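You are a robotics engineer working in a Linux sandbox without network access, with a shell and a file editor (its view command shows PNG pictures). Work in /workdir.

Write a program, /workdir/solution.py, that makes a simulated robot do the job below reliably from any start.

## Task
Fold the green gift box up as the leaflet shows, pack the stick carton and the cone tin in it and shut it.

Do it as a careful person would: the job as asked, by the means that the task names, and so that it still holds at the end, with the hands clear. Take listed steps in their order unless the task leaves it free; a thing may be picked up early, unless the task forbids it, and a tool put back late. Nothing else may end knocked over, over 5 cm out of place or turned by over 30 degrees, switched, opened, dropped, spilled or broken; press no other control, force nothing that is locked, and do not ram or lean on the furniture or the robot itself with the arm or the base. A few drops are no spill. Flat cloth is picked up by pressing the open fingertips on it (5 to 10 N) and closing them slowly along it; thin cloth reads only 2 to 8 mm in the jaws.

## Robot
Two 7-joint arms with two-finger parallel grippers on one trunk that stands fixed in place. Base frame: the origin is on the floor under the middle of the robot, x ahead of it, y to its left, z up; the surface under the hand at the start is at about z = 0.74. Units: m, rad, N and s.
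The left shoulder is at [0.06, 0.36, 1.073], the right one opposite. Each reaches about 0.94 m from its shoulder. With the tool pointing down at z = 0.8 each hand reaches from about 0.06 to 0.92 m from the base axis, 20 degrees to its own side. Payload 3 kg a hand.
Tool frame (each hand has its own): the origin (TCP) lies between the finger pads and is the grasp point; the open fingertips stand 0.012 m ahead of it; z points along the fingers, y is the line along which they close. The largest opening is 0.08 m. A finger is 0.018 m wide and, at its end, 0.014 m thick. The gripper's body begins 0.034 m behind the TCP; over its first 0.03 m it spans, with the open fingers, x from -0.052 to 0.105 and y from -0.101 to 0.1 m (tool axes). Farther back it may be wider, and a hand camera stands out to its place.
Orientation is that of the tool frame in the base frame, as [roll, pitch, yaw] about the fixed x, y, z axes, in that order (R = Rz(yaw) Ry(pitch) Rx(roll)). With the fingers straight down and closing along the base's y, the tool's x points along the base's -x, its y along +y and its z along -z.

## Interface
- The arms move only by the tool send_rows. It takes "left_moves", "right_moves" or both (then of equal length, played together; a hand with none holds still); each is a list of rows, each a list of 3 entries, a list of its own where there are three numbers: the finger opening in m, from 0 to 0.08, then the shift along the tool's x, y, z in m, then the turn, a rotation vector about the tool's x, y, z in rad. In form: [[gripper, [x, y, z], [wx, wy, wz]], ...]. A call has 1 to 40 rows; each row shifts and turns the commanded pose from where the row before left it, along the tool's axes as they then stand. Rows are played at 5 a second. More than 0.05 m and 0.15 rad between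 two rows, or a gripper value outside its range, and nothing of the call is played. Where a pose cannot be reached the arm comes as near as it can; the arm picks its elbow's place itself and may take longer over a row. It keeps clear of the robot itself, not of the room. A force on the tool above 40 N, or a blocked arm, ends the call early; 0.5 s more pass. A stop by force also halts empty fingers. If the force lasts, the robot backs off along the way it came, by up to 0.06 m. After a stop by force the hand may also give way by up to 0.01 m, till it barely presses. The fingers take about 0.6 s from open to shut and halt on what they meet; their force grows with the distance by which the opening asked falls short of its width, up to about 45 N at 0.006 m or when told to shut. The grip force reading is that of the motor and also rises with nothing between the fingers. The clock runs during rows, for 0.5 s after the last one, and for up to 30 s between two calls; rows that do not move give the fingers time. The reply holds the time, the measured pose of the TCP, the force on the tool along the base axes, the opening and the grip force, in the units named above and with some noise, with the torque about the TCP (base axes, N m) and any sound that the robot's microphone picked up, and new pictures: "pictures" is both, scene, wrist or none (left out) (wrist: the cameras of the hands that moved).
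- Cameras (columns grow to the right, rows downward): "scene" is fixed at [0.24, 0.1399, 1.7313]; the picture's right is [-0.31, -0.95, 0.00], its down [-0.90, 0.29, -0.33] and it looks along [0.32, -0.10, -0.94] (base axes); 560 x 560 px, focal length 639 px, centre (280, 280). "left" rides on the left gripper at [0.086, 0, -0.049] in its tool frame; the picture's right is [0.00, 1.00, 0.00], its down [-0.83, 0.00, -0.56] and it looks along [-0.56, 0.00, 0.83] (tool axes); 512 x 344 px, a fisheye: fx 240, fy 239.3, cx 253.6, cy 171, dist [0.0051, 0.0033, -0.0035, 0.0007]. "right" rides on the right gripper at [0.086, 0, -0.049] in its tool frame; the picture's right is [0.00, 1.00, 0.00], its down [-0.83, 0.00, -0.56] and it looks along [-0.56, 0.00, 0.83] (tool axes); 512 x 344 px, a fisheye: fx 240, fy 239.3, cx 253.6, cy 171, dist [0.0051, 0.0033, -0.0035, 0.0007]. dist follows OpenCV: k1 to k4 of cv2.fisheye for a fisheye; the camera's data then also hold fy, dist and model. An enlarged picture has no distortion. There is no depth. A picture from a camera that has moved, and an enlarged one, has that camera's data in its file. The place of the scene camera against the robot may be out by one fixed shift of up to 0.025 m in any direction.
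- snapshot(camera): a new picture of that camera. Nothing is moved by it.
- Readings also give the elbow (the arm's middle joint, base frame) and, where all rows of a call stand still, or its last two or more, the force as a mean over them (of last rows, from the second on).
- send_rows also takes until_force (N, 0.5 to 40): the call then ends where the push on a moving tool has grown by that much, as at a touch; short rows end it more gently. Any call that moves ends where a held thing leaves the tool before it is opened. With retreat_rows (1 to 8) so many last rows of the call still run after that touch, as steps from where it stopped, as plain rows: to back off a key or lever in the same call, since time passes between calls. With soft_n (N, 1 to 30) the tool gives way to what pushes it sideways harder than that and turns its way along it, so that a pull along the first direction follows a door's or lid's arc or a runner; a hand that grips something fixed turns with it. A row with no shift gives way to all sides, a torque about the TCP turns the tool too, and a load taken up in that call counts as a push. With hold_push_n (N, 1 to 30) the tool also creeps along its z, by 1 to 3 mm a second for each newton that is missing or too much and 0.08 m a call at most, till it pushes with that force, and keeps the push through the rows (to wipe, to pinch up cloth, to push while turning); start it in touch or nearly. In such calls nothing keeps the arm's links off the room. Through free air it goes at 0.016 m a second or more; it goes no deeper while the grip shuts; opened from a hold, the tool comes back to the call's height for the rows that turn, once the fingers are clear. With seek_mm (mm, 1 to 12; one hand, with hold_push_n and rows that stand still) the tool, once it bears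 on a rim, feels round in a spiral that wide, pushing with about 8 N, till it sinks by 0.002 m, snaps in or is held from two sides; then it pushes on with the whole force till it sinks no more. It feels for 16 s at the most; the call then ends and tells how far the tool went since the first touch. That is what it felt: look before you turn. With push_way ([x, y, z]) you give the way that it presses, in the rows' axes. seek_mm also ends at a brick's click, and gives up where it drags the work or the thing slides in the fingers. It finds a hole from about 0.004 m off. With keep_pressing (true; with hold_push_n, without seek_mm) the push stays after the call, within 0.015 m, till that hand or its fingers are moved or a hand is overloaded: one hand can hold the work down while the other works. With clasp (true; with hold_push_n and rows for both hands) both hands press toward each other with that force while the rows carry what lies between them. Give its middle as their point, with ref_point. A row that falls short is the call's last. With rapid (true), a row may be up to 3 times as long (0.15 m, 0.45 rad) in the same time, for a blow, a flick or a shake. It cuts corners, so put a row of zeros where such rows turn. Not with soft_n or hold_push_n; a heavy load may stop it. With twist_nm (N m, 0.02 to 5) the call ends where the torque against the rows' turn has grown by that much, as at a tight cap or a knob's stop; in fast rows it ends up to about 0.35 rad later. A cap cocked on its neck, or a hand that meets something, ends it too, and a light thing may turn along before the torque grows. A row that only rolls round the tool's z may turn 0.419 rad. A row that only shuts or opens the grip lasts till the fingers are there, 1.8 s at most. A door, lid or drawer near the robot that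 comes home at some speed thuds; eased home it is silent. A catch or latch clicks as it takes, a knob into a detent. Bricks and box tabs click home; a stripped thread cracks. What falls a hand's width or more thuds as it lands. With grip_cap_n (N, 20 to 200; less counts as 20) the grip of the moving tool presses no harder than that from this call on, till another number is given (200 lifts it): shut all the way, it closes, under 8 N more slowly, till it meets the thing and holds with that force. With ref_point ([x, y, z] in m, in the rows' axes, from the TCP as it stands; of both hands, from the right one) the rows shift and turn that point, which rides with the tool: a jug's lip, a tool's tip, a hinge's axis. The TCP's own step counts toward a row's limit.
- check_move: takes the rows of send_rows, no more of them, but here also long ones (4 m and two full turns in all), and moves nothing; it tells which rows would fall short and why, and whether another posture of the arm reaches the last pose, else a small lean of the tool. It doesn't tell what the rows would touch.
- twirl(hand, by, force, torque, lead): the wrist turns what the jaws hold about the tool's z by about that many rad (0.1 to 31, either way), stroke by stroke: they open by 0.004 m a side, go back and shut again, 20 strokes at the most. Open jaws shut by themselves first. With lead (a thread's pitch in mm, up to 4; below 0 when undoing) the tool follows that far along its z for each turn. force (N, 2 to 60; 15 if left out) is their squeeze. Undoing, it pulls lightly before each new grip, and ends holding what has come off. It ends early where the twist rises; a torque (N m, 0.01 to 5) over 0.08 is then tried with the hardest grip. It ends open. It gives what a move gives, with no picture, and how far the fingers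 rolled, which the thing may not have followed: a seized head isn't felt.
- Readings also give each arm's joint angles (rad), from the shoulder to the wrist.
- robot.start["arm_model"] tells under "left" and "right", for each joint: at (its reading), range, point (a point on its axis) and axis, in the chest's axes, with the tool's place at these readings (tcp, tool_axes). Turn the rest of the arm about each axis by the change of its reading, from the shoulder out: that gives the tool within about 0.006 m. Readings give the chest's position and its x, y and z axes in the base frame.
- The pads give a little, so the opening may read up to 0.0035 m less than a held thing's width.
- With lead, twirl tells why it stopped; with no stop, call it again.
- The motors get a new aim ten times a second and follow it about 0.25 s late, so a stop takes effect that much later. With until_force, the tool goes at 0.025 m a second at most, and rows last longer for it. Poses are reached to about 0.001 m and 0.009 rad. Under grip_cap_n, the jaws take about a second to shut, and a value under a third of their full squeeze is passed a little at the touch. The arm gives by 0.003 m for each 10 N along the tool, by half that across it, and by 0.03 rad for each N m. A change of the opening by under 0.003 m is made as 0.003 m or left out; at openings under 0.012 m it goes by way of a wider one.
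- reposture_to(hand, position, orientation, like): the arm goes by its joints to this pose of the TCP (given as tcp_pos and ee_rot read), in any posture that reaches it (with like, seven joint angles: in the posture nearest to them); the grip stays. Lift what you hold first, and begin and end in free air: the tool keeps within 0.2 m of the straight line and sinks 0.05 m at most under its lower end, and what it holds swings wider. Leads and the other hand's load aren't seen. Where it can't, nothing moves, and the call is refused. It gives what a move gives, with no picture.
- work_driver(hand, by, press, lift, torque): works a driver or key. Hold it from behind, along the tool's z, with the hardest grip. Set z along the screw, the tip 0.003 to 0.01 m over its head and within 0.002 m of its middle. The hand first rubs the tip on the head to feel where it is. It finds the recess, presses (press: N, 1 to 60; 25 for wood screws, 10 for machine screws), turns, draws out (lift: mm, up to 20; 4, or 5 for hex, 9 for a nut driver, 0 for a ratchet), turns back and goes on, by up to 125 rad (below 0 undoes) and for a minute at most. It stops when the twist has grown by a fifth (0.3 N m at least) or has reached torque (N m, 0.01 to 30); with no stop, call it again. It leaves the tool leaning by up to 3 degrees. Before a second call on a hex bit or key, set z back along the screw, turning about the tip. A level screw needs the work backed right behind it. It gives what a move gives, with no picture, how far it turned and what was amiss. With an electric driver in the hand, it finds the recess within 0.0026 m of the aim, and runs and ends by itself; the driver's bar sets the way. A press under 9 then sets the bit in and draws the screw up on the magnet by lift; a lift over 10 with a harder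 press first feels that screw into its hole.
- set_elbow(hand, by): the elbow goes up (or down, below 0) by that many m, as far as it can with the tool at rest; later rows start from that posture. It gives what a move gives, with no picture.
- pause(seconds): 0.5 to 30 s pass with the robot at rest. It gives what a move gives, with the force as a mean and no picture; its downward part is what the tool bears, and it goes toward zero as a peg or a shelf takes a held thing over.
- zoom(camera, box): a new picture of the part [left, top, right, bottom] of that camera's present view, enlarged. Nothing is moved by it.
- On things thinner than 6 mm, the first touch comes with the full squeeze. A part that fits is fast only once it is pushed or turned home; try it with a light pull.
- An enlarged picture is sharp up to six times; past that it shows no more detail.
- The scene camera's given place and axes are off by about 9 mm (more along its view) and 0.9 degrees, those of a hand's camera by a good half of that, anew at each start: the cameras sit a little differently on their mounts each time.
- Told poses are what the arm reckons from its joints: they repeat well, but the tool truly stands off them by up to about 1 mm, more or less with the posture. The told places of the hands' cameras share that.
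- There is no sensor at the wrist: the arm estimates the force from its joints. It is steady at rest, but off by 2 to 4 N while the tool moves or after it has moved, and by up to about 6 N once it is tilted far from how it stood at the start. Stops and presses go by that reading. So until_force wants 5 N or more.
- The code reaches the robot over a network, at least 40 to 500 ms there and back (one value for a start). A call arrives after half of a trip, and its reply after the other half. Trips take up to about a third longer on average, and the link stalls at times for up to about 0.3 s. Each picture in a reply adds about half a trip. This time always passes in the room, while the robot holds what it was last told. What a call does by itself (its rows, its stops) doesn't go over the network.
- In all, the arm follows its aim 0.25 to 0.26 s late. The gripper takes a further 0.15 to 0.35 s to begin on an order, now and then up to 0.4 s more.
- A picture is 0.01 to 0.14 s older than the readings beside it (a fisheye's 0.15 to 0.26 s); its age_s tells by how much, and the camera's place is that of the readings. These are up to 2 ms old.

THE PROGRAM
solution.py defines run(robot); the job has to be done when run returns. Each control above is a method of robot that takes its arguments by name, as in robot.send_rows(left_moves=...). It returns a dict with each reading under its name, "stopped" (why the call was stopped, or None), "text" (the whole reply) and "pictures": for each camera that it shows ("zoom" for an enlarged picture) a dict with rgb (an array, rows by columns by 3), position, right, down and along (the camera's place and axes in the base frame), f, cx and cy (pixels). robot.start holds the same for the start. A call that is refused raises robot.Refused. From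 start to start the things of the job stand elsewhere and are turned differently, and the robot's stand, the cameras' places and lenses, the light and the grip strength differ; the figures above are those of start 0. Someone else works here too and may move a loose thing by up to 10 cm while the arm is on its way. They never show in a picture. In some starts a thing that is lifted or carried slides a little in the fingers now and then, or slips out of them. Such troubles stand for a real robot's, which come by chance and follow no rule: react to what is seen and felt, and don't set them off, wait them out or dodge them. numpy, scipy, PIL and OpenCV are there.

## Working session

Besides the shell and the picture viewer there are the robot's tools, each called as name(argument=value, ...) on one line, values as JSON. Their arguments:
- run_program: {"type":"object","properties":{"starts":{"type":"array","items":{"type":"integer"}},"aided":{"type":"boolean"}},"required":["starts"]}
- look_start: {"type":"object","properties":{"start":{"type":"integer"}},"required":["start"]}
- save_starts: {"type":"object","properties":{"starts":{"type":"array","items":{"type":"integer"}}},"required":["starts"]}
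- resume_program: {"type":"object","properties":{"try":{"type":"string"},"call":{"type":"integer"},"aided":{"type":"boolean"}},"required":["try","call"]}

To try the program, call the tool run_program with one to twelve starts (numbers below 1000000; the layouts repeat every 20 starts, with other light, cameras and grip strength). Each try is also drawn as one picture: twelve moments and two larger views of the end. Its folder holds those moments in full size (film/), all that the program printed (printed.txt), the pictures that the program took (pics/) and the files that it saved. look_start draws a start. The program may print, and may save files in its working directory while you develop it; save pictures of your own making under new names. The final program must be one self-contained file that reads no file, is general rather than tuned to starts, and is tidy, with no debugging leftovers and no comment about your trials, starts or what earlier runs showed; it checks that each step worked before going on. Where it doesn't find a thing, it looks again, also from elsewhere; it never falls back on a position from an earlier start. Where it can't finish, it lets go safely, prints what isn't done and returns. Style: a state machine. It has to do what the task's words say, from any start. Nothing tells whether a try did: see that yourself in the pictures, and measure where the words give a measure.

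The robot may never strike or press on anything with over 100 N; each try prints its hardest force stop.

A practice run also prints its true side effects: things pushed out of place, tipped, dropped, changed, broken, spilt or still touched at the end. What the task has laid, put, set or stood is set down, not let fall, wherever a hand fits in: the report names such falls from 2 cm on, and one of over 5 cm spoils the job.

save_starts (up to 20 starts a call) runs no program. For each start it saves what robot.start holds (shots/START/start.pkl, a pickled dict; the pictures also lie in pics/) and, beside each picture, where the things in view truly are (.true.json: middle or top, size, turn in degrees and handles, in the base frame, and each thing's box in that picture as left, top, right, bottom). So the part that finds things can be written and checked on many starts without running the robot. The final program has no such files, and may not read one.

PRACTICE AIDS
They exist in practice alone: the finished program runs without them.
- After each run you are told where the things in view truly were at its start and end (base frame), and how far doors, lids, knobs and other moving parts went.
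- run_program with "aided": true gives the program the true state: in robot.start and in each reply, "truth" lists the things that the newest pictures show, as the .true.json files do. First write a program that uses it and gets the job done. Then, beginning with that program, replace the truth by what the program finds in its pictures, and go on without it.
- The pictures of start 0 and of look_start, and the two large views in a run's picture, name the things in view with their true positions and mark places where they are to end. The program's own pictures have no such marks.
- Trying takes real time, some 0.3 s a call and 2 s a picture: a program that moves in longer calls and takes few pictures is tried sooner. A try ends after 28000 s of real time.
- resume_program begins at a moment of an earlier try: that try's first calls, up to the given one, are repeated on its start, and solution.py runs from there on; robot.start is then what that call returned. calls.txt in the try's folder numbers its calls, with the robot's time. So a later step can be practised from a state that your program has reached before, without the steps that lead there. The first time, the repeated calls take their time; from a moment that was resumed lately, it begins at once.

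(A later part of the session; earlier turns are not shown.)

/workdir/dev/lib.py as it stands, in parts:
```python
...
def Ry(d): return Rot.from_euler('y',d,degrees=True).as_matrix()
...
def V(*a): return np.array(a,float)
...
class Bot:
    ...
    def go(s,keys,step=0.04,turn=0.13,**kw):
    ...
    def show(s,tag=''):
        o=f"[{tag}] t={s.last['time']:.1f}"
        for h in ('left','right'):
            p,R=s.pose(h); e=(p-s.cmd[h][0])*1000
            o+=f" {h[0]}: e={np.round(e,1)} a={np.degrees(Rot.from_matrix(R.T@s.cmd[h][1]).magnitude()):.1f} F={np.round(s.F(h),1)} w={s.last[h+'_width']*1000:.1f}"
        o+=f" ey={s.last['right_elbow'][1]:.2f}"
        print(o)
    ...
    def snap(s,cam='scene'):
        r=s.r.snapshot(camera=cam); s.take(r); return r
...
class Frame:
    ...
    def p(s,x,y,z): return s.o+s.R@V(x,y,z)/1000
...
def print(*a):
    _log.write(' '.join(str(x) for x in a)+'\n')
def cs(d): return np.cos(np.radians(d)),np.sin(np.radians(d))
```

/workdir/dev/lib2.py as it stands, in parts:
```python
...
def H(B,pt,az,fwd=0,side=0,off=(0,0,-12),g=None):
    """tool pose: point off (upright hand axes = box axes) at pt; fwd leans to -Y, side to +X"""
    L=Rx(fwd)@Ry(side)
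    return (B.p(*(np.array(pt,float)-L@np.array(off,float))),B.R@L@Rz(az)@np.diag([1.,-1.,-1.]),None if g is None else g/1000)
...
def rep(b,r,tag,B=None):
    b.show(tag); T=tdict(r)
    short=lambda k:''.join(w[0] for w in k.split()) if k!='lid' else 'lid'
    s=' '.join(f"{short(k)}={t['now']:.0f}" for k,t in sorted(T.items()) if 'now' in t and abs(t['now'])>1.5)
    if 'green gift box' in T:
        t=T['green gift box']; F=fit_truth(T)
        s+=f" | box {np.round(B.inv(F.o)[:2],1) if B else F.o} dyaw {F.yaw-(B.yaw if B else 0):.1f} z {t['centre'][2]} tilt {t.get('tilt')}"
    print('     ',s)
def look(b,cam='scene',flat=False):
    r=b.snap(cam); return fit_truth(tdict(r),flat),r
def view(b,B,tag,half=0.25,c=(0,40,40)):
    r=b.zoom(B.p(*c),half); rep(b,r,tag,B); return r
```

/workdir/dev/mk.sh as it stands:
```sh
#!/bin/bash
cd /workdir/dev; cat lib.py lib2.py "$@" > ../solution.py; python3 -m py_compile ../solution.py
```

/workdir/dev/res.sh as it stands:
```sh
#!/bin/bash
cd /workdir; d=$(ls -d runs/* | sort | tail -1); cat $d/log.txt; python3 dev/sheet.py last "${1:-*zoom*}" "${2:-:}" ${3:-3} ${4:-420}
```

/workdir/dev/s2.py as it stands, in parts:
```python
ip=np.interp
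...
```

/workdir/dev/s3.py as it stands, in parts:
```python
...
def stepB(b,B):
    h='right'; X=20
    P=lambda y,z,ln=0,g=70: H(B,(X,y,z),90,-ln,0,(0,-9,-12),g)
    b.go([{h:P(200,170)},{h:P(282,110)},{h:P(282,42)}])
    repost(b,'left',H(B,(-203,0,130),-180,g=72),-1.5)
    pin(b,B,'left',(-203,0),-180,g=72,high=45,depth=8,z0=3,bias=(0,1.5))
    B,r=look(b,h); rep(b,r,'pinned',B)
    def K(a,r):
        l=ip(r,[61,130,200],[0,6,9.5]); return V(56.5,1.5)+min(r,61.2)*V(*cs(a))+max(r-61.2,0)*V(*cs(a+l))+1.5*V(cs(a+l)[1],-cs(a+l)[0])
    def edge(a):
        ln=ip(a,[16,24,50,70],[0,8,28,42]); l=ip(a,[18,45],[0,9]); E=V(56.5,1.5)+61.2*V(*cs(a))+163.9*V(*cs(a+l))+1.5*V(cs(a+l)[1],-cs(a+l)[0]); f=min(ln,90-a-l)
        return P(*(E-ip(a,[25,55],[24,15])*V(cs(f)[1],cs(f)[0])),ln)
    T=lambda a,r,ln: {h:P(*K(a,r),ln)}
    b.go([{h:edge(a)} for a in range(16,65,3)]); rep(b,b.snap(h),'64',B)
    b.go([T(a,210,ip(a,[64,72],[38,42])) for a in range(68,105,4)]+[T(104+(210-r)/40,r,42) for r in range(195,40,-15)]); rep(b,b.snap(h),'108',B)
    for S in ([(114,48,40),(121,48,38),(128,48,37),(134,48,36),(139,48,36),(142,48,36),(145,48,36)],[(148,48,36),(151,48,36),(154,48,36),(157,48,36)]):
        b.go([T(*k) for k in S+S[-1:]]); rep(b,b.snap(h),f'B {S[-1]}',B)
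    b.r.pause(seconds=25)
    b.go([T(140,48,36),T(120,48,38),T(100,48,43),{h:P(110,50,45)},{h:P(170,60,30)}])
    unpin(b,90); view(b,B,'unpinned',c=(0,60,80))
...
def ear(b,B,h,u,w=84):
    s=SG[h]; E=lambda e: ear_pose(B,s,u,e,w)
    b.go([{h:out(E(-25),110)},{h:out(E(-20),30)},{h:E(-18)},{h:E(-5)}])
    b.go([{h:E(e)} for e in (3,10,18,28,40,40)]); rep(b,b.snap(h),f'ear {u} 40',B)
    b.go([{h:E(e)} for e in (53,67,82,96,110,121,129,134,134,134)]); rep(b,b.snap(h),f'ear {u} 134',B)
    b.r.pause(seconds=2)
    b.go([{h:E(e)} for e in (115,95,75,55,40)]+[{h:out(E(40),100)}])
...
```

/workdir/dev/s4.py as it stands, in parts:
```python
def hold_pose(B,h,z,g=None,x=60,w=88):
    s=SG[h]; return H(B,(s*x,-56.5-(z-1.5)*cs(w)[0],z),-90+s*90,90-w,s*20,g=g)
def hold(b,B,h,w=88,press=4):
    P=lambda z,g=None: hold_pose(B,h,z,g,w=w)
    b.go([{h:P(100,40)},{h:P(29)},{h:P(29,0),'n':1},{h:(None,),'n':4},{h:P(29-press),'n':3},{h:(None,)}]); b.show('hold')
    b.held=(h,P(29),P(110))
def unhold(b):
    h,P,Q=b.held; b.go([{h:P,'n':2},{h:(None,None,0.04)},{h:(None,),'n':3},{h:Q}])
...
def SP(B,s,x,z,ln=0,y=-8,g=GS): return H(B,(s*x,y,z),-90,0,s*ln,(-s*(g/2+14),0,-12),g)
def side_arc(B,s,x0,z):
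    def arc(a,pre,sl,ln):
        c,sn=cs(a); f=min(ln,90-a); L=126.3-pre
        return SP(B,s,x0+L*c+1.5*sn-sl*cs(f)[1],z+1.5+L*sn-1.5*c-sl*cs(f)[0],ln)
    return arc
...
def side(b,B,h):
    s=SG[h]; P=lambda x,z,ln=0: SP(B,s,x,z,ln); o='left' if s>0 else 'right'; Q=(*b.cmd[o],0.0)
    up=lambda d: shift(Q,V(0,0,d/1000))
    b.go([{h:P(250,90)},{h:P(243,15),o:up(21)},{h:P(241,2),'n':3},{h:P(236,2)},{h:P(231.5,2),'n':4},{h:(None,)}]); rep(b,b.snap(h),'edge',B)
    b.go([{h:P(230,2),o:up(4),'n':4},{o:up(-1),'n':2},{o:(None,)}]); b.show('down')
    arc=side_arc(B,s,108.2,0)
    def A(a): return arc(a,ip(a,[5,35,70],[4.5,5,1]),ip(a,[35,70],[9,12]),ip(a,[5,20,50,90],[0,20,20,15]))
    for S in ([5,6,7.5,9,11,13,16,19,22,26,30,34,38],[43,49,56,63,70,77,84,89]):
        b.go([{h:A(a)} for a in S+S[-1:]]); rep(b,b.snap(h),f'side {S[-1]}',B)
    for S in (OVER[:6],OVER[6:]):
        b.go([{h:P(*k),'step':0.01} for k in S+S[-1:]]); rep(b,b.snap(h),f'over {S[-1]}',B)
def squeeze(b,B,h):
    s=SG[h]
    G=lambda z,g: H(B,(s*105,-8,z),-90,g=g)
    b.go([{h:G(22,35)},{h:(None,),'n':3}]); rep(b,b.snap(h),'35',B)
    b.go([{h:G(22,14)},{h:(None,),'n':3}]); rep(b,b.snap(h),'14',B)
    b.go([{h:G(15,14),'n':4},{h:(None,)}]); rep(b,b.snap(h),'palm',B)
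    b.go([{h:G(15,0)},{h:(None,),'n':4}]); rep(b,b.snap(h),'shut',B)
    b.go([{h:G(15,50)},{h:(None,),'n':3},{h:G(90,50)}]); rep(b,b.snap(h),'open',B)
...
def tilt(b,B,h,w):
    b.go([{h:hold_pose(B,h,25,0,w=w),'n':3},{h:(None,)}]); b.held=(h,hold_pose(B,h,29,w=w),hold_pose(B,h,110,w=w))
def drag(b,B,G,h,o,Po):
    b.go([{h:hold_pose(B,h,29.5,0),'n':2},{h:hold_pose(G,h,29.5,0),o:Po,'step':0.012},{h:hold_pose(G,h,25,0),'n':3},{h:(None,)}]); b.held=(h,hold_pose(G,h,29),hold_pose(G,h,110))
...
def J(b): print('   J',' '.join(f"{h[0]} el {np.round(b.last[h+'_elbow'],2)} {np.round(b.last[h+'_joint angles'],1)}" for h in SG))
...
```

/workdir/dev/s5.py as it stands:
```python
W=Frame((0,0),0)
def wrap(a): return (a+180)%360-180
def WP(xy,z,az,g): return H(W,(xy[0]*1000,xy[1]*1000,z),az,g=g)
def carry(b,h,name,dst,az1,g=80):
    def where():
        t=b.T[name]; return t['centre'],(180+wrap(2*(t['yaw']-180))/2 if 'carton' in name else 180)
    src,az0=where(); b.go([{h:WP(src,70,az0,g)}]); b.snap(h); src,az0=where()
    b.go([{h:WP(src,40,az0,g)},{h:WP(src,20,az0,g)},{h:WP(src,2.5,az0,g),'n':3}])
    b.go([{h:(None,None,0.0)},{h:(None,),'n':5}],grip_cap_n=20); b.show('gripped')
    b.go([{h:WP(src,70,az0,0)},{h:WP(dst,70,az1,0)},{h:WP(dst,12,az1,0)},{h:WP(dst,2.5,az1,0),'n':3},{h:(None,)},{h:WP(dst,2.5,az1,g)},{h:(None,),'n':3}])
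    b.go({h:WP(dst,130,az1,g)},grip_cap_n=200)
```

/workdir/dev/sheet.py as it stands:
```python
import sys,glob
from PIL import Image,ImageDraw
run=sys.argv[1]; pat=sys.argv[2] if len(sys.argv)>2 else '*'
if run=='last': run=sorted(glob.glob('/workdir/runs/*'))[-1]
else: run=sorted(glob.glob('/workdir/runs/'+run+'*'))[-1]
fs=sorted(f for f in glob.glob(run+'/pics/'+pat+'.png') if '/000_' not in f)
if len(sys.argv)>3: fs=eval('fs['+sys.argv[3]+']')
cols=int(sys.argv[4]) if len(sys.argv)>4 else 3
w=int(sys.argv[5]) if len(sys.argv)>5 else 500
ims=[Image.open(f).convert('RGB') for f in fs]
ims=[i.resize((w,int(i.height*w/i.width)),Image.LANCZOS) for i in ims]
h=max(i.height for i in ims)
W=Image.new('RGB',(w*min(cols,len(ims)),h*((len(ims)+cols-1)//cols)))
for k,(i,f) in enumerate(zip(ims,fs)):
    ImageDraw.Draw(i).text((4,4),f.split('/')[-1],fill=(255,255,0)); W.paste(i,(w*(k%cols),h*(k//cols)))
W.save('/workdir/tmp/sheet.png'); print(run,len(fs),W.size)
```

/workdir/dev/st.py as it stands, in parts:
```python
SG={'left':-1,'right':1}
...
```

```bash
cd /workdir/dev; ./res.sh '*t' : 4 350 | cut -c1-170; d=../runs/$(ls ../runs|tail -1); tail -1 $d/calls.txt
```

```text
repost  [ 0.3 -0.1  0.   2.6  0.   0.7 -0.7] [ 0.11 -0.34  1.4 ]
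repost  [ 0.1 -0.2 -0.   2.6 -0.   0.7 -1. ] [0.09 0.36 1.4 ]
[hold] t=250.2 l: e=[ 0.4 -0.1 -0.1] a=0.2 F=[ 0.1 -0.8 -1.4] w=79.6 r: e=[0.4 0.1 3.2] a=0.3 F=[2.1 1.  5.3] w=2.7 ey=-0.23
   J l el [0.09 0.36 1.4 ] [ 0.1 -0.2 -0.   2.6 -0.   0.7 -1. ] r el [ 0.23 -0.23  1.32] [ 0.5  0.5  0.3  2.4  1.1  0.1 -1.9]
[ear 1 40] t=256.6 l: e=[0.5 0.2 0.5] a=0.2 F=[ 1.5  0.8 -2.3] w=80.0 r: e=[-0.1  0.1  3. ] a=0.5 F=[-1.   1.4 10.2] w=2.7 ey=-0.23
      bw=90 fw=89 lbe=27 lfe=-12 rbe=71 rfe=76 | box [-1.4 -0.8] dyaw 0.5 z 0.742 tilt 1
[ear 1 134] t=260.4 l: e=[ 0.1 -0.2  0.6] a=0.6 F=[ 0.2  2.8 -1.4] w=79.6 r: e=[ 0.5 -0.3  2.9] a=0.2 F=[-0.9 -0.8 10.6] w=2.7 ey=-0.23
      bw=77 fw=88 lbe=131 lfe=-12 rbe=71 rfe=76 | box [0.4 1.8] dyaw -0.5 z 0.742 tilt 0
   J l el [0.18 0.36 1.38] [-0.   0.1  0.1  2.5  0.9  0.8 -1.8] r el [ 0.23 -0.23  1.32] [ 0.5  0.5  0.3  2.4  1.1  0.1 -1.9]
[ear -1 40] t=271.9 l: e=[ 0.2 -0.1 -0.5] a=0.4 F=[-3.2 -1.2 -0.4] w=0.0 r: e=[ 1.4 -0.6  2.7] a=0.7 F=[2.6 2.  6.5] w=2.7 ey=-0.23
      bw=77 fw=88 lbe=74 lfe=24 rbe=71 rfe=76 | box [1.6 3.6] dyaw -1.8 z 0.741 tilt 0
[ear -1 134] t=275.3 l: e=[ 0.4 -0.   0.2] a=0.3 F=[0.1 3.5 0.3] w=0.0 r: e=[ 0.7 -1.2  2.6] a=0.2 F=[2.1 0.3 5.7] w=2.7 ey=-0.23
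      bw=77 fw=88 lbe=74 lfe=132 rbe=71 rfe=76 | box [0.2 0.6] dyaw 0.2 z 0.741 tilt 0
   J l el [0.11 0.33 1.4 ] [ 0.  -0.1  0.4  2.8  1.3  0.3 -1.1] r el [ 0.23 -0.23  1.32] [ 0.5  0.5  0.3  2.4  1.1  0.1 -1.9]
[ears] t=281.1 l: e=[-0.2  0.2 -0. ] a=0.2 F=[ 1.1 -2.2 -0.3] w=0.0 r: e=[ 0.2 -0.2  2.4] a=0.3 F=[-1.8  2.2  9.6] w=2.7 ey=-0.23
      bw=77 fw=88 lbe=74 lfe=75 rbe=71 rfe=76 | box [-0.2  0.2] dyaw 0.0 z 0.742 tilt 0
repost  [ 0.1 -0.2 -0.   2.6  0.   0.7 -1. ] [0.09 0.36 1.4 ]
/workdir/runs/057_start3 6 (1400, 470)
112 286.1 s reposture_to
```

```bash
cd /workdir/dev; cat > e27.py <<'E'
def run(robot):
    b=Bot(robot); b.strict=True; b.g['right']=0.0; B=Frame((0.48,0.06),-90); b.cmd['right']=hold_pose(B,'right',25)[:2]
    b.held=('right',hold_pose(B,'right',29),hold_pose(B,'right',110))
    try:
        side(b,B,'left'); J(b); squeeze(b,B,'left')
    except Abort: view(b,B,'abort')
E
./mk.sh st.py s2.py s3.py s4.py s5.py e27.py
```

```text
(no output)
```

resume_program(try="057_start3", call=112, aided=true)

```text
start 3: the program ran to its end; ended at 322 s after 21 calls; force stops 0; side effects: gift mailer front is still touched; picture: runs/058_start3/film.png
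truly, at the start (base frame, m): green gift box middle [0.414, 0.024, 0.741], turned -93.0 degrees; stick carton middle [0.451, 0.382, 0.749], turned -108.0 degrees; green gift box inside top [0.418, 0.023, 0.743], turned -93.0 degrees; cone tin middle [0.603, -0.231, 0.749], turned 101.0 degrees; green gift box right lid wing middle [0.581, -0.104, 0.741], turned to 0.0 degrees (shut 90.0, open 0.0); green gift box right back ear middle [0.493, -0.11, 0.741], turned to 0.0 degrees (shut 90.0, open 0.0); green gift box right outer wall middle [0.407, -0.115, 0.741], turned to 0.0 degrees (shut 90.0, open 0.0); green gift box right wall top middle [0.405, -0.149, 0.741], turned to 0.0 degrees (shut 90.0, open 0.0); green gift box lid middle [0.586, 0.015, 0.741], turned to -0.0 degrees (shut 90.0, open 0.0); green gift box back wall middle [0.501, 0.019, 0.741], turned to -0.0 degrees (shut 90.0, open 0.0); green gift box right inner wall middle [0.404, -0.182, 0.741], turned to 0.0 degrees (shut 90.0, open 0.0); green gift box tuck flap middle [0.668, 0.011, 0.741], turned to -0.0 degrees (shut 90.0, open 0.0); green gift box left lid wing middle [0.593, 0.134, 0.741], turned to 0.0 degrees (shut 90.0, open 0.0); green gift box left back ear middle [0.506, 0.149, 0.741], turned to 0.0 degrees (shut 90.0, open 0.0); leaflet middle [0.818, -0.014, 0.873], turned -94.0 degrees; green gift box left inner wall middle [0.424, 0.23, 0.741], turned to 0.0 degrees (shut 90.0, open 0.0)
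truly, at the end (base frame, m): green gift box middle [0.481, 0.06, 0.742], turned -90.0 degrees; stick carton middle [0.699, 0.421, 0.749], turned 179.0 degrees; green gift box inside top [0.485, 0.06, 0.743], turned -90.0 degrees; green gift box left inner wall middle [0.481, 0.182, 0.807], turned to 72.0 degrees (shut 90.0, open 0.0); green gift box right front ear middle [0.448, -0.051, 0.772], turned to 75.8 degrees (shut 90.0, open 0.0); green gift box front wall middle [0.424, 0.06, 0.772], turned to 87.9 degrees (shut 90.0, open 0.0); green gift box left wall top middle [0.481, 0.209, 0.792], turned to 33.9 degrees (shut 90.0, open 0.0); green gift box left front ear middle [0.449, 0.167, 0.772], turned to 84.7 degrees (shut 90.0, open 0.0); green gift box left outer wall middle [0.481, 0.189, 0.765], turned to 49.4 degrees (shut 90.0, open 0.0); green gift box left lid wing middle [0.556, 0.18, 0.857], turned to -0.1 degrees (shut 90.0, open 0.0); green gift box right outer wall middle [0.481, -0.079, 0.742], turned to 0.2 degrees (shut 90.0, open 0.0); green gift box right back ear middle [0.519, -0.053, 0.774], turned to 71.2 degrees (shut 90.0, open 0.0); green gift box right wall top middle [0.481, -0.113, 0.742], turned to -0.0 degrees (shut 90.0, open 0.0); green gift box lid middle [0.556, 0.06, 0.856], turned to -0.1 degrees (shut 90.0, open 0.0); green gift box back wall middle [0.542, 0.06, 0.772], turned to 81.2 degrees (shut 90.0, open 0.0); green gift box right inner wall middle [0.481, -0.146, 0.742], turned to -0.0 degrees (shut 90.0, open 0.0)
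truly, parts that move: green gift box right lid wing turns from 90 (shut) to 0 (open) degrees: 0 at the start, 0 to 0.1 on the way, 0.1 at the end; green gift box right back ear turns from 90 (shut) to 0 (open) degrees: 0 at the start, 0 to 71.4 on the way, 71.2 at the end; green gift box right outer wall turns from 90 (shut) to 0 (open) degrees: 0 at the start, 0 to 0.2 on the way, 0.2 at the end; green gift box right wall top turns from 90 (shut) to 0 (open) degrees: 0 at the start, 0 to 0 on the way, -0 at the end; green gift box lid turns from 90 (shut) to 0 (open) degrees: -0 at the start, -0.1 to -0 on the way, -0.1 at the end; green gift box back wall turns from 90 (shut) to 0 (open) degrees: -0 at the start, -0 to 89.7 on the way, 81.2 at the end; green gift box right inner wall turns from 90 (shut) to 0 (open) degrees: 0 at the start, 0 to 0 on the way, -0 at the end; green gift box tuck flap turns from 90 (shut) to 0 (open) degrees: -0 at the start, -0 to 0.7 on the way, 0.7 at the end
```

```bash
cd /workdir/dev; ./res.sh '*t' : 4 350 | cut -c1-170; d=../runs/$(ls ../runs|tail -1); tail -1 $d/calls.txt
```

```text
[edge] t=291.0 l: e=[1.  1.6 0.1] a=0.2 F=[1.8 5.1 0.1] w=63.2 r: e=[ 0.1 -2.  -0.8] a=0.2 F=[ 1.9 -1.7 -0.4] w=2.7 ey=-0.23
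      bw=77 fw=79 lfe=75 rbe=71 rfe=76 | box [ 1.8 -1. ] dyaw 0.0 z 0.751 tilt 9
[down] t=293.8 l: e=[0.5 1.8 0.4] a=0.1 F=[1.6 4.  0.6] w=63.2 r: e=[ 0.5 -2.7  3.2] a=0.2 F=[-2.2 -4.7  9.1] w=2.7 ey=-0.23
[side 38] t=297.4 l: e=[ 0.7  0.7 -0.1] a=0.3 F=[ 0.3  1.2 -1.5] w=63.6 r: e=[ 0.7 -1.2  3.2] a=0.3 F=[-2.1 -2.8  8.9] w=2.7 ey=-0.23
      bw=77 fw=87 lbe=74 lfe=76 liw=14 low=22 lwt=18 rbe=71 rfe=76 | box [0.4 1.2] dyaw 0.1 z 0.742 tilt 0
[side 89] t=300.6 l: e=[ 0.3 -0.5 -0.1] a=0.3 F=[0.3 1.3 0.6] w=63.6 r: e=[ 1.6 -1.1  3.1] a=0.3 F=[0.  1.4 8.8] w=2.7 ey=-0.23
      bw=76 fw=88 lbe=86 lfe=88 liw=6 low=79 lwt=15 rbe=71 rfe=76 | box [0.6 1.8] dyaw -0.1 z 0.742 tilt 0
[over (59, 66, 5)] t=304.2 l: e=[1.  0.4 0.4] a=0.4 F=[-1.9  3.3  3. ] w=63.6 r: e=[ 1.6 -1.2  3. ] a=0.3 F=[-0.4 -0.3  7.5] w=2.7 ey=-0.23
      bw=76 fw=88 lbe=99 lfe=90 liw=26 low=90 lwt=67 rbe=71 rfe=76 | box [1.  1.8] dyaw 0.0 z 0.741 tilt 0
[over (58, 22, 0)] t=307.0 l: e=[ 0.2 -1.   0.4] a=0.4 F=[-0.4 -0.8  3. ] w=64.0 r: e=[ 1.5 -1.2  2.9] a=0.2 F=[1.2 1.3 5.6] w=2.7 ey=-0.23
      bw=77 fw=88 lbe=89 lfe=89 liw=96 low=89 lwt=50 rbe=71 rfe=76 | box [0.8 1.6] dyaw -0.2 z 0.741 tilt 0
   J l el [0.25 0.31 1.33] [ 0.1  0.4  0.2  2.5 -0.4  0.3  0.7] r el [ 0.24 -0.23  1.32] [ 0.5  0.5  0.3  2.4  1.1  0.1 -1.9]
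[35] t=309.2 l: e=[-0.6 -2.8  0.3] a=0.4 F=[  0.5 -10.6  -1.2] w=36.3 r: e=[1.  2.5 3. ] a=0.5 F=[1.1 8.1 7.6] w=2.7 ey=-0.23
      bw=77 fw=88 lbe=89 lfe=89 liw=110 low=89 lwt=44 rbe=71 rfe=76 | box [-3.6  0.8] dyaw 0.5 z 0.742 tilt 0
[14] t=312.3 l: e=[-0.1 -0.5  0. ] a=0.4 F=[ 1.3 -3.5 -1.3] w=16.0 r: e=[1.1 2.  2.8] a=0.4 F=[0.2 6.6 7.6] w=2.7 ey=-0.23
      bw=79 fw=88 lbe=90 lfe=90 liw=121 low=90 lwt=48 rbe=71 rfe=76 | box [-3.   0.8] dyaw 0.4 z 0.741 tilt 0
[palm] t=314.7 l: e=[ 0.2 -0.6  6.4] a=0.6 F=[-4.6 -1.1 16.8] w=16.0 r: e=[1.  1.8 2.8] a=0.4 F=[2.3 7.7 6.7] w=2.7 ey=-0.23
      bw=80 fw=88 lbe=90 lfe=90 liw=121 low=90 lwt=49 rbe=71 rfe=76 | box [-2.6  1.4] dyaw 0.3 z 0.741 tilt 0
[shut] t=317.5 l: e=[1.  1.4 5.9] a=0.7 F=[-3.6  5.3 17.1] w=9.0 r: e=[1.2 0.7 2.8] a=0.3 F=[3.7 6.3 3.7] w=2.7 ey=-0.23
      bw=81 fw=88 lbe=90 lfe=90 liw=122 low=90 lwt=57 rbe=71 rfe=76 | box [-1.4  1.4] dyaw 0.3 z 0.741 tilt 0
[open] t=321.3 l: e=[-0.1  0.4 -0.9] a=0.2 F=[ 0.7  0.9 -1.2] w=49.9 r: e=[ 1.1 -0.3  2.7] a=0.2 F=[-1.6  0.4 11.3] w=2.7 ey=-0.23
      fw=88 lbe=79 lfe=85 liw=72 low=50 lwt=34 rbe=71 rfe=76 | box [-0.3  1.1] dyaw 0.0 z 0.742 tilt 0
/workdir/runs/058_start3 10 (1400, 705)
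133 321.7 s snapshot
```

View /workdir/tmp/sheet.png

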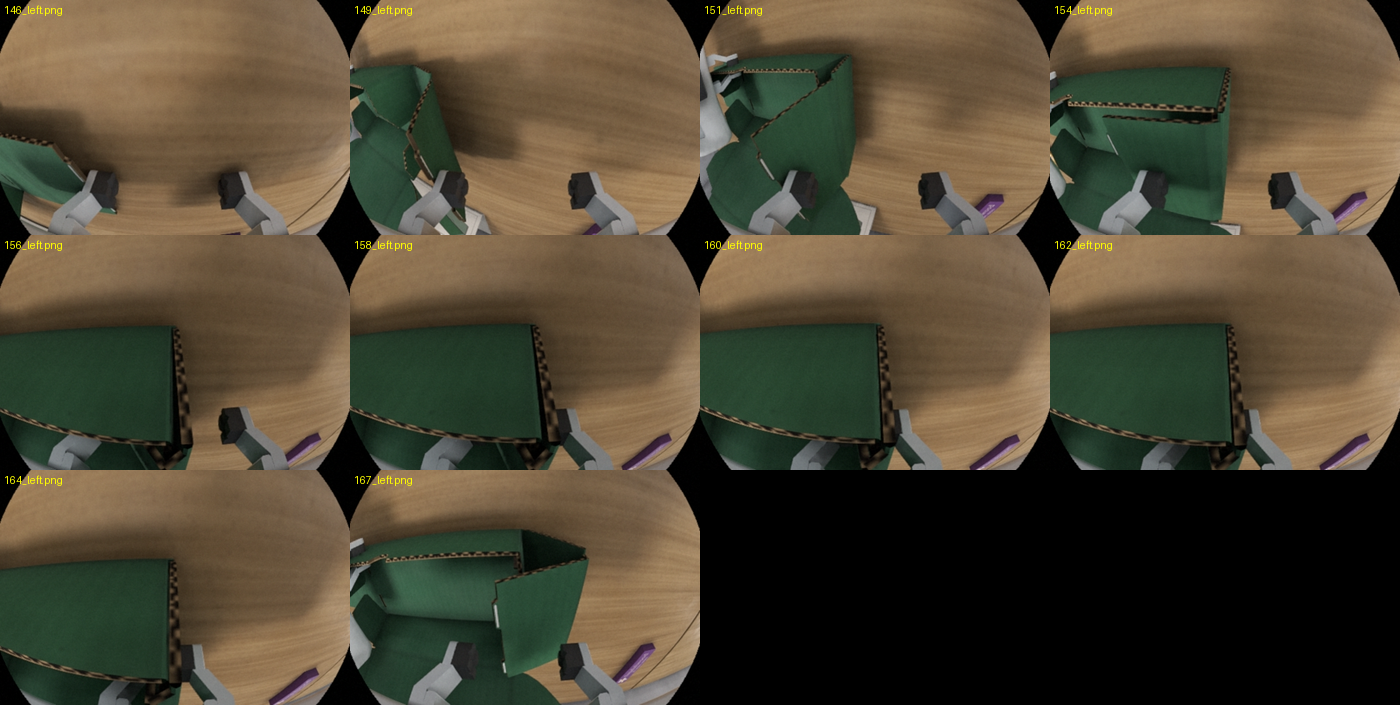

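```bash
cd /workdir/dev; sed -n 112,124p ../runs/058_start3/calls.txt; cat > e28.py <<'E'
def run(robot):
    b=Bot(robot); b.strict=True; b.g['right']=0.0; b.g['left']=0.064; B=Frame((0.48,0.06),-90); h='left'; s=-1
    P=lambda x,z,ln=0: SP(B,s,x,z,ln)
    def M(tag,ks): rep(b,b.go(ks,pictures='wrist'),tag,B)
    try:
        for S in ([(109.7,97,15),(100,89.5,13),(94,82,10),(88,76,5)],[(82,69,0),(80,64,0)],[(80,60,0),(80,57,0),(80,55,0)],[(70,55,0),(62,50,0),(58,40,0)],[(58,28,0),(58,24,0)]):
            M(f'over {S[-1]}',[{h:P(*k),'step':0.006} for k in S+S[-1:]])
        G=lambda z,g: H(B,(s*105,-8,z),-90,g=g)
        M('35',[{h:G(24,35)},{h:(None,),'n':3}])
        M('20',[{h:G(24,20)},{h:(None,),'n':3}])
        M('14',[{h:G(24,14)},{h:(None,),'n':3}])
        M('palm',[{h:G(14,14),'n':6},{h:(None,)}])
        M('shut',[{h:G(14,0)},{h:(None,),'n':4}])
        M('open',[{h:G(14,50)},{h:(None,),'n':3},{h:G(90,50)}])
    except Abort: view(b,B,'abort')
E
./mk.sh st.py s2.py s3.py s4.py s5.py e28.py
```

```text
112 286.1 s reposture_to
113 291.0 s send_rows
114 291.3 s snapshot
115 293.8 s send_rows
116 297.4 s send_rows
117 297.8 s snapshot
118 300.6 s send_rows
119 301.0 s snapshot
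120 304.2 s send_rows
121 304.6 s snapshot
122 307.0 s send_rows
123 307.4 s snapshot
124 309.2 s send_rows
```

resume_program(try="058_start3", call=119, aided=true)

```text
start 3: the program ran to its end; ended at 311 s after 6 calls; force stops 1, the hardest at 40 N; side effects: gift mailer front is still touched; gift mailer left inner is still touched; picture: runs/059_start3/film.png
truly, at the start (base frame, m): green gift box middle [0.414, 0.024, 0.741], turned -93.0 degrees; stick carton middle [0.451, 0.382, 0.749], turned -108.0 degrees; green gift box inside top [0.418, 0.023, 0.743], turned -93.0 degrees; cone tin middle [0.603, -0.231, 0.749], turned 101.0 degrees; green gift box right lid wing middle [0.581, -0.104, 0.741], turned to 0.0 degrees (shut 90.0, open 0.0); green gift box right back ear middle [0.493, -0.11, 0.741], turned to 0.0 degrees (shut 90.0, open 0.0); green gift box right outer wall middle [0.407, -0.115, 0.741], turned to 0.0 degrees (shut 90.0, open 0.0); green gift box right wall top middle [0.405, -0.149, 0.741], turned to 0.0 degrees (shut 90.0, open 0.0); green gift box lid middle [0.586, 0.015, 0.741], turned to -0.0 degrees (shut 90.0, open 0.0); green gift box back wall middle [0.501, 0.019, 0.741], turned to -0.0 degrees (shut 90.0, open 0.0); green gift box right inner wall middle [0.404, -0.182, 0.741], turned to 0.0 degrees (shut 90.0, open 0.0); green gift box tuck flap middle [0.668, 0.011, 0.741], turned to -0.0 degrees (shut 90.0, open 0.0); green gift box left lid wing middle [0.593, 0.134, 0.741], turned to 0.0 degrees (shut 90.0, open 0.0); green gift box left back ear middle [0.506, 0.149, 0.741], turned to 0.0 degrees (shut 90.0, open 0.0); leaflet middle [0.818, -0.014, 0.873], turned -94.0 degrees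; green gift box left inner wall middle [0.424, 0.23, 0.741], turned to 0.0 degrees (shut 90.0, open 0.0)
truly, at the end (base frame, m): green gift box middle [0.482, 0.058, 0.741], turned -91.0 degrees; stick carton middle [0.699, 0.421, 0.749], turned 179.0 degrees; cone tin middle [0.603, -0.231, 0.749], turned 101.0 degrees; green gift box left wall top middle [0.483, 0.164, 0.804], turned to 71.8 degrees (shut 90.0, open 0.0); green gift box left outer wall middle [0.483, 0.167, 0.772], turned to 89.3 degrees (shut 90.0, open 0.0); green gift box right front ear middle [0.448, -0.053, 0.772], turned to 75.8 degrees (shut 90.0, open 0.0); green gift box left inner wall middle [0.483, 0.131, 0.806], turned to 17.3 degrees (shut 90.0, open 0.0); green gift box left front ear middle [0.45, 0.164, 0.772], turned to 89.4 degrees (shut 90.0, open 0.0); green gift box front wall middle [0.424, 0.059, 0.772], turned to 87.7 degrees (shut 90.0, open 0.0); green gift box left lid wing middle [0.565, 0.177, 0.855], turned to -0.1 degrees (shut 90.0, open 0.0); green gift box right outer wall middle [0.481, -0.081, 0.742], turned to 0.2 degrees (shut 90.0, open 0.0); green gift box right back ear middle [0.521, -0.055, 0.775], turned to 71.2 degrees (shut 90.0, open 0.0); green gift box right wall top middle [0.481, -0.115, 0.742], turned to -0.0 degrees (shut 90.0, open 0.0); green gift box back wall middle [0.545, 0.058, 0.771], turned to 77.5 degrees (shut 90.0, open 0.0); green gift box right inner wall middle [0.48, -0.148, 0.742], turned to -0.0 degrees (shut 90.0, open 0.0); green gift box lid middle [0.564, 0.057, 0.855], turned to -0.1 degrees (shut 90.0, open 0.0)
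truly, parts that move: green gift box right lid wing turns from 90 (shut) to 0 (open) degrees: 0 at the start, 0 to 0.1 on the way, 0.1 at the end; green gift box right back ear turns from 90 (shut) to 0 (open) degrees: 0 at the start, 0 to 71.3 on the way, 71.2 at the end; green gift box right outer wall turns from 90 (shut) to 0 (open) degrees: 0 at the start, 0 to 0.2 on the way, 0.2 at the end; green gift box right wall top turns from 90 (shut) to 0 (open) degrees: 0 at the start, 0 to 0 on the way, -0 at the end; green gift box lid turns from 90 (shut) to 0 (open) degrees: -0 at the start, -0.1 to -0 on the way, -0.1 at the end; green gift box back wall turns from 90 (shut) to 0 (open) degrees: -0 at the start, -0 to 77.5 on the way, 77.5 at the end; green gift box right inner wall turns from 90 (shut) to 0 (open) degrees: 0 at the start, 0 to 0 on the way, -0 at the end; green gift box tuck flap turns from 90 (shut) to 0 (open) degrees: -0 at the start, -0 to -0 on the way, -0 at the end
```

```bash
cd /workdir/dev; ./res.sh '*t' : 4 350 | cut -c1-250; d=../runs/$(ls ../runs|tail -1); tail -1 $d/calls.txt
```

```text
[over (88, 76, 5)] t=304.0 l: e=[0.8 0.5 0.9] a=0.1 F=[0.4 3.  3.8] w=63.6 r: e=[-0.1 -0.1  0. ] a=0.2 F=[1.5 2.6 4.9] w=2.7 ey=-0.23
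      bw=76 fw=88 lfe=90 liw=12 low=90 lwt=47 rbe=71 rfe=76 | box [0.8 1.6] dyaw -0.2 z 0.741 tilt 0
[over (80, 64, 0)] t=305.9 l: e=[1.2 1.8 2.4] a=0.5 F=[-0.3  7.5  7.1] w=62.8 r: e=[-0.2 -0.3 -0.1] a=0.2 F=[-0.2 -1.6  8.7] w=2.7 ey=-0.23
      bw=77 fw=88 lfe=91 liw=21 low=90 lwt=69 rbe=71 rfe=76 | box [1.  1.6] dyaw -0.2 z 0.741 tilt 0
[over (80, 55, 0)] t=307.7 l: e=[1.3 1.4 9.6] a=1.3 F=[-7.3  5.9 29.1] w=62.8 r: e=[-0.2 -0.3 -0.1] a=0.2 F=[ 1.4 -0.2  6.1] w=2.7 ey=-0.23
      bw=77 fw=88 lfe=99 liw=22 low=91 lwt=71 rbe=71 rfe=76 | box [1.  1.6] dyaw -0.2 z 0.741 tilt 0
NOTE stopped in row 3 (left hand): the force on the tool passed its limit at 40 N (the readings are from after the stop); the commanded pose is now the measured one
[ABORT] t=309.3 l: e=[0. 0. 0.] a=0.0 F=[2.  1.2 3.2] w=63.6 r: e=[0. 0. 0.] a=0.0 F=[2.6 0.4 0. ] w=2.7 ey=-0.23
[abort] t=309.3 l: e=[0. 0. 0.] a=0.0 F=[2.  1.2 3.2] w=63.6 r: e=[0. 0. 0.] a=0.0 F=[2.6 0.4 0. ] w=2.7 ey=-0.23
      bw=78 fw=88 lfe=89 liw=17 low=89 lwt=72 rbe=71 rfe=76 | box [1.8 2.2] dyaw -0.5 z 0.741 tilt 0
/workdir/runs/059_start3 5 (1400, 470)
125 310.3 s zoom
```

```bash
cd /workdir/dev; sed -i 's/    b.r.pause(seconds=25)\n//' s3.py; python3 - <<'E'
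s=open('s3.py').read()
s=s.replace("    b.r.pause(seconds=25)\n","    for _ in range(3): b.r.pause(seconds=30)\n")
s=s.replace("[(148,48,36),(151,48,36),(154,48,36),(157,48,36)]","[(148,48,36),(151,48,36),(154,48,36),(156,48,36)]")
open('s3.py','w').write(s)
E
cat > e29.py <<'E'
def run(robot):
    b=Bot(robot); b.strict=True; b.g['right']=0.07; B,r=look(b)
    try:
        stepB(b,B); B,r=look(b); print(B.o,B.yaw)
        b.go([{'right':H(B,(210,190,130),45,-10,10,g=80),'left':H(B,(-187,-60,100),-180,0,-15,g=40)},{'right':H(B,(260,110,130),0,-6,20,g=80),'left':hold_pose(B,'left',110,40)}])
        hold(b,B,'left')
        G=Frame((0.48,0.06),-90); drag(b,B,G,'left','right',H(G,(260,110,130),0,-6,20,g=80)); B=G; rep(b,b.snap('right'),'dragged',B)
        tilt(b,B,'left',98); rep(b,b.snap('right'),'tilt',B)
        ear(b,B,'right',1,88)
        tilt(b,B,'left',88); rep(b,b.snap('right'),'tilt',B)
    except Abort: view(b,B,'abort')
E
./mk.sh st.py s2.py s3.py s4.py s5.py e29.py
```

```text
(no output)
```

resume_program(try="049_start3", call=45, aided=true)

```text
start 3: the program ran to its end; ended at 277 s after 35 calls; force stops 0; side effects: gift mailer front is still touched; picture: runs/060_start3/film.png
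truly, at the start (base frame, m): green gift box middle [0.414, 0.024, 0.741], turned -93.0 degrees; stick carton middle [0.451, 0.382, 0.749], turned -108.0 degrees; green gift box inside top [0.418, 0.023, 0.743], turned -93.0 degrees; cone tin middle [0.603, -0.231, 0.749], turned 101.0 degrees; green gift box right lid wing middle [0.581, -0.104, 0.741], turned to 0.0 degrees (shut 90.0, open 0.0); green gift box right back ear middle [0.493, -0.11, 0.741], turned to 0.0 degrees (shut 90.0, open 0.0); green gift box right outer wall middle [0.407, -0.115, 0.741], turned to 0.0 degrees (shut 90.0, open 0.0); green gift box right wall top middle [0.405, -0.149, 0.741], turned to 0.0 degrees (shut 90.0, open 0.0); green gift box lid middle [0.586, 0.015, 0.741], turned to -0.0 degrees (shut 90.0, open 0.0); green gift box back wall middle [0.501, 0.019, 0.741], turned to -0.0 degrees (shut 90.0, open 0.0); green gift box right inner wall middle [0.404, -0.182, 0.741], turned to 0.0 degrees (shut 90.0, open 0.0); green gift box tuck flap middle [0.668, 0.011, 0.741], turned to -0.0 degrees (shut 90.0, open 0.0); green gift box left lid wing middle [0.593, 0.134, 0.741], turned to 0.0 degrees (shut 90.0, open 0.0); green gift box left back ear middle [0.506, 0.149, 0.741], turned to 0.0 degrees (shut 90.0, open 0.0); leaflet middle [0.818, -0.014, 0.873], turned -94.0 degrees; green gift box left inner wall middle [0.424, 0.23, 0.741], turned to 0.0 degrees (shut 90.0, open 0.0)
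truly, at the end (base frame, m): green gift box middle [0.481, 0.061, 0.742], turned -90.0 degrees; stick carton middle [0.699, 0.421, 0.749], turned 179.0 degrees; green gift box inside top [0.485, 0.061, 0.743], turned -90.0 degrees; cone tin middle [0.603, -0.231, 0.749], turned 101.0 degrees; green gift box front wall middle [0.424, 0.061, 0.772], turned to 88.1 degrees (shut 90.0, open 0.0); green gift box left front ear middle [0.417, 0.19, 0.77], turned to -12.5 degrees (shut 90.0, open 0.0); green gift box left outer wall middle [0.48, 0.2, 0.742], turned to 0.2 degrees (shut 90.0, open 0.0); green gift box right lid wing middle [0.563, -0.058, 0.856], turned to 0.1 degrees (shut 90.0, open 0.0); green gift box left wall top middle [0.48, 0.234, 0.742], turned to -0.5 degrees (shut 90.0, open 0.0); green gift box right back ear middle [0.522, -0.052, 0.775], turned to 71.1 degrees (shut 90.0, open 0.0); green gift box right inner wall middle [0.483, -0.145, 0.742], turned to -0.0 degrees (shut 90.0, open 0.0); green gift box back wall middle [0.544, 0.062, 0.772], turned to 77.9 degrees (shut 90.0, open 0.0); green gift box right wall top middle [0.483, -0.112, 0.742], turned to -0.0 degrees (shut 90.0, open 0.0); green gift box left back ear middle [0.547, 0.191, 0.769], turned to -8.7 degrees (shut 90.0, open 0.0); green gift box right front ear middle [0.42, -0.069, 0.77], turned to -11.7 degrees (shut 90.0, open 0.0); green gift box right outer wall middle [0.483, -0.078, 0.742], turned to 0.0 degrees (shut 90.0, open 0.0)
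truly, parts that move: green gift box right lid wing turns from 90 (shut) to 0 (open) degrees: 0 at the start, 0 to 0.1 on the way, 0.1 at the end; green gift box right back ear turns from 90 (shut) to 0 (open) degrees: 0 at the start, -21.3 to 125.5 on the way, 71.1 at the end; green gift box right outer wall turns from 90 (shut) to 0 (open) degrees: 0 at the start, 0 to 0.2 on the way, 0 at the end; green gift box right wall top turns from 90 (shut) to 0 (open) degrees: 0 at the start, 0 to 0 on the way, -0 at the end; green gift box lid turns from 90 (shut) to 0 (open) degrees: -0 at the start, -0.7 to 10 on the way, -0 at the end; green gift box back wall turns from 90 (shut) to 0 (open) degrees: -0 at the start, -0 to 145.2 on the way, 77.9 at the end; green gift box right inner wall turns from 90 (shut) to 0 (open) degrees: 0 at the start, 0 to 0 on the way, -0 at the end; green gift box tuck flap turns from 90 (shut) to 0 (open) degrees: -0 at the start, -0 to 2.3 on the way, 0.6 at the end
```

```bash
cd /workdir/dev; ./res.sh '*t' : 4 350 | cut -c1-170 | grep -v '^\['; d=../runs/$(ls ../runs|tail -1); tail -1 $d/calls.txt
```

```text
repost  [ 0.6 -0.1 -0.1  2.8 -0.   0.5 -1.1] [0.1  0.35 1.4 ]
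      bw=16 fw=87 lfe=-13 | box [0. 0.] dyaw 0.0 z 0.742 tilt 0
      bw=62 fw=87 lfe=-13 lid=10 tf=2 | box [ 0.3 -1.4] dyaw -0.3 z 0.742 tilt 0
      bw=104 fw=87 lfe=-13 | box [ 0.2 -1.3] dyaw -0.2 z 0.742 tilt 0
      bw=137 fw=87 lbe=-3 lfe=-13 rbe=-3 | box [ 0.6 -3.9] dyaw -0.9 z 0.741 tilt 0
      bw=143 fw=87 lbe=-14 lfe=-13 rbe=-14 | box [ 0.6 -3.9] dyaw -0.9 z 0.741 tilt 0
      bw=86 fw=87 lbe=-9 lfe=-12 rbe=-9 | box [ 0.5 -4. ] dyaw -1.0 z 0.741 tilt 0
      bw=83 fw=88 lbe=-9 lfe=-12 rbe=-9 | box [0.  0.3] dyaw 0.1 z 0.742 tilt 0
      bw=83 fw=98 lbe=-9 lfe=-12 rbe=-9 | box [0.  0.3] dyaw 0.1 z 0.742 tilt 0
      bw=89 fw=99 lbe=-9 lfe=-12 rbe=34 rfe=-20 | box [ 0.2 -0.8] dyaw -0.5 z 0.742 tilt 1
      bw=78 fw=98 lbe=-9 lfe=-12 rbe=125 rfe=-11 | box [-0.8  0.4] dyaw 0.2 z 0.741 tilt 0
      bw=78 fw=88 lbe=-9 lfe=-12 rbe=71 rfe=-12 | box [-1.   1.2] dyaw 0.4 z 0.742 tilt 0
/workdir/runs/060_start3 10 (1400, 705)
80 276.9 s snapshot
```

```bash
cd /workdir/dev; sed -i 's/    for _ in range(3): b.r.pause(seconds=30)/    b.r.pause(seconds=15)/' s3.py; cat > s6.py <<'E'
def tuck_pose(B,h,a,r,g=None,roll=0,up=0):
    s=SG[h]; p,R,g=H(B,(s*50,56.5+r*cs(a)[0],1.5+r*cs(a)[1]),-90+s*90,a-90,s*8,g=g)
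    Q=B.R@Ry(s*roll)@B.R.T; o=B.p(s*108.2,0,0)
    return (o+Q@(p-o)+V(0,0,up/1000),Q@R,g)
def hold_tuck(b,B,h,a=80):
    P=lambda a,r,g=None: tuck_pose(B,h,a,r,g)
    b.go([{h:P(a,255,80)},{h:P(a,203)},{h:P(a,203,0)},{h:(None,),'n':5},{h:P(a,200.5),'n':2}]+[{h:P(x,200.5)} for x in np.linspace(a,90,5)[1:]]+[{h:P(90,199.5)},{h:(None,)}]); b.show('tuck held')
    b.held=(h,P(90,203),P(90,260))
OVER2=[(109.7,97,15),(100,89.5,13),(94,82,10),(88,76,5),(82,69,0),(80,64,0),(80,60,0),(80,58,0)]
def side2(b,B,h):
    s=SG[h]; P=lambda x,z,ln=0: SP(B,s,x,z,ln); o='left' if s>0 else 'right'; T=lambda r,roll=0,up=0: tuck_pose(B,o,90,r,0,roll,up)
    def M(tag,ks): rep(b,b.go(ks,pictures='wrist'),tag,B)
    M('edge',[{h:P(250,90)},{h:P(245,15),o:T(203,3,2)},{h:P(242,2),'n':3},{h:P(236,2)},{h:P(231.5,2),'n':4},{h:(None,)}])
    M('down',[{h:P(230,2),o:T(203),'n':4},{o:T(199.5),'n':2},{o:(None,)}])
    arc=side_arc(B,s,108.2,0)
    def A(a): return arc(a,ip(a,[5,35,70],[4.5,5,1]),ip(a,[35,70],[9,12]),ip(a,[5,20,50,90],[0,20,20,15]))
    for S in ([5,6,7.5,9,11,13,16,19,22,26,30,34,38],[43,49,56,63,70,77,84,89]): M(f'side {S[-1]}',[{h:A(a)} for a in S+S[-1:]])
    for S in (OVER2[:6],OVER2[6:],[(70,55,0),(62,50,0),(58,40,0)],[(58,28,0),(58,24,0)]):
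        M(f'over {S[-1]}',[{h:P(*k),'step':0.006} for k in S+S[-1:]])
    G=lambda z,g: H(B,(s*105,-8,z),-90,g=g)
    M('35',[{h:G(24,35)},{h:(None,),'n':3}])
    M('20',[{h:G(24,20)},{h:(None,),'n':3}])
    M('14',[{h:G(24,14)},{h:(None,),'n':3}])
    M('palm',[{h:G(14,14),'n':6},{h:(None,)}])
    M('shut',[{h:G(14,0)},{h:(None,),'n':4}])
    M('open',[{h:G(14,50)},{h:(None,),'n':3},{h:G(90,50)}])
E
cat > e30.py <<'E'
def run(robot):
    b=Bot(robot); b.strict=True; b.g['right']=0.0; B=Frame((0.48,0.06),-90); b.cmd['right']=hold_pose(B,'right',25)[:2]
    b.held=('right',hold_pose(B,'right',29),hold_pose(B,'right',110))
    try:
        unhold(b); b.go({'right':H(B,(60,-56,260),0,0,10,g=80)}); hold_tuck(b,B,'right'); J(b); rep(b,b.snap('left'),'held',B)
        side2(b,B,'left')
    except Abort: view(b,B,'abort')
E
./mk.sh st.py s2.py s3.py s4.py s5.py s6.py e30.py
```

```text
(no output)
```

resume_program(try="057_start3", call=112, aided=true)

```text
start 3: the program ran to its end; ended at 337 s after 18 calls; force stops 0; side effects: gift mailer flap is still touched; picture: runs/061_start3/film.png
truly, at the start (base frame, m): green gift box middle [0.414, 0.024, 0.741], turned -93.0 degrees; stick carton middle [0.451, 0.382, 0.749], turned -108.0 degrees; green gift box inside top [0.418, 0.023, 0.743], turned -93.0 degrees; cone tin middle [0.603, -0.231, 0.749], turned 101.0 degrees; green gift box right lid wing middle [0.581, -0.104, 0.741], turned to 0.0 degrees (shut 90.0, open 0.0); green gift box right back ear middle [0.493, -0.11, 0.741], turned to 0.0 degrees (shut 90.0, open 0.0); green gift box right outer wall middle [0.407, -0.115, 0.741], turned to 0.0 degrees (shut 90.0, open 0.0); green gift box right wall top middle [0.405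, -0.149, 0.741], turned to 0.0 degrees (shut 90.0, open 0.0); green gift box lid middle [0.586, 0.015, 0.741], turned to -0.0 degrees (shut 90.0, open 0.0); green gift box back wall middle [0.501, 0.019, 0.741], turned to -0.0 degrees (shut 90.0, open 0.0); green gift box right inner wall middle [0.404, -0.182, 0.741], turned to 0.0 degrees (shut 90.0, open 0.0); green gift box tuck flap middle [0.668, 0.011, 0.741], turned to -0.0 degrees (shut 90.0, open 0.0); green gift box left lid wing middle [0.593, 0.134, 0.741], turned to 0.0 degrees (shut 90.0, open 0.0); green gift box left back ear middle [0.506, 0.149, 0.741], turned to 0.0 degrees (shut 90.0, open 0.0); leaflet middle [0.818, -0.014, 0.873], turned -94.0 degrees; green gift box left inner wall middle [0.424, 0.23, 0.741], turned to 0.0 degrees (shut 90.0, open 0.0)
truly, at the end (base frame, m): green gift box middle [0.481, 0.061, 0.742], turned -90.0 degrees; stick carton middle [0.699, 0.421, 0.749], turned 179.0 degrees; green gift box inside top [0.485, 0.061, 0.743], turned -90.0 degrees; cone tin middle [0.603, -0.231, 0.749], turned 101.0 degrees; green gift box left inner wall middle [0.481, 0.179, 0.804], turned to 59.9 degrees (shut 90.0, open 0.0); green gift box tuck flap middle [0.537, 0.061, 0.939], turned to -0.3 degrees (shut 90.0, open 0.0); green gift box left wall top middle [0.481, 0.208, 0.791], turned to 51.8 degrees (shut 90.0, open 0.0); green gift box left lid wing middle [0.538, 0.18, 0.858], turned to -0.1 degrees (shut 90.0, open 0.0); green gift box left front ear middle [0.446, 0.17, 0.773], turned to 81.6 degrees (shut 90.0, open 0.0); green gift box left outer wall middle [0.481, 0.189, 0.765], turned to 49.5 degrees (shut 90.0, open 0.0); green gift box left back ear middle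 [0.513, 0.168, 0.771], turned to 85.7 degrees (shut 90.0, open 0.0); green gift box lid middle [0.538, 0.061, 0.857], turned to 1.4 degrees (shut 90.0, open 0.0); green gift box right lid wing middle [0.537, -0.059, 0.858], turned to 0.1 degrees (shut 90.0, open 0.0); green gift box front wall middle [0.421, 0.061, 0.772], turned to 84.2 degrees (shut 90.0, open 0.0); green gift box back wall middle [0.538, 0.061, 0.772], turned to 89.1 degrees (shut 90.0, open 0.0); green gift box right back ear middle [0.514, -0.052, 0.771], turned to 71.1 degrees (shut 90.0, open 0.0)
truly, parts that move: green gift box right lid wing turns from 90 (shut) to 0 (open) degrees: 0 at the start, 0 to 0.1 on the way, 0.1 at the end; green gift box right back ear turns from 90 (shut) to 0 (open) degrees: 0 at the start, 0 to 71.3 on the way, 71.1 at the end; green gift box right outer wall turns from 90 (shut) to 0 (open) degrees: 0 at the start, 0 to 0.4 on the way, 0.4 at the end; green gift box right wall top turns from 90 (shut) to 0 (open) degrees: 0 at the start, 0 to 0 on the way, -0 at the end; green gift box lid turns from 90 (shut) to 0 (open) degrees: -0 at the start, -0.1 to 5.4 on the way, 1.4 at the end; green gift box back wall turns from 90 (shut) to 0 (open) degrees: -0 at the start, -0 to 89.6 on the way, 89.1 at the end; green gift box right inner wall turns from 90 (shut) to 0 (open) degrees: 0 at the start, 0 to 0 on the way, -0 at the end; green gift box tuck flap turns from 90 (shut) to 0 (open) degrees: -0 at the start, -1.3 to 0.7 on the way, -0.3 at the end
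```

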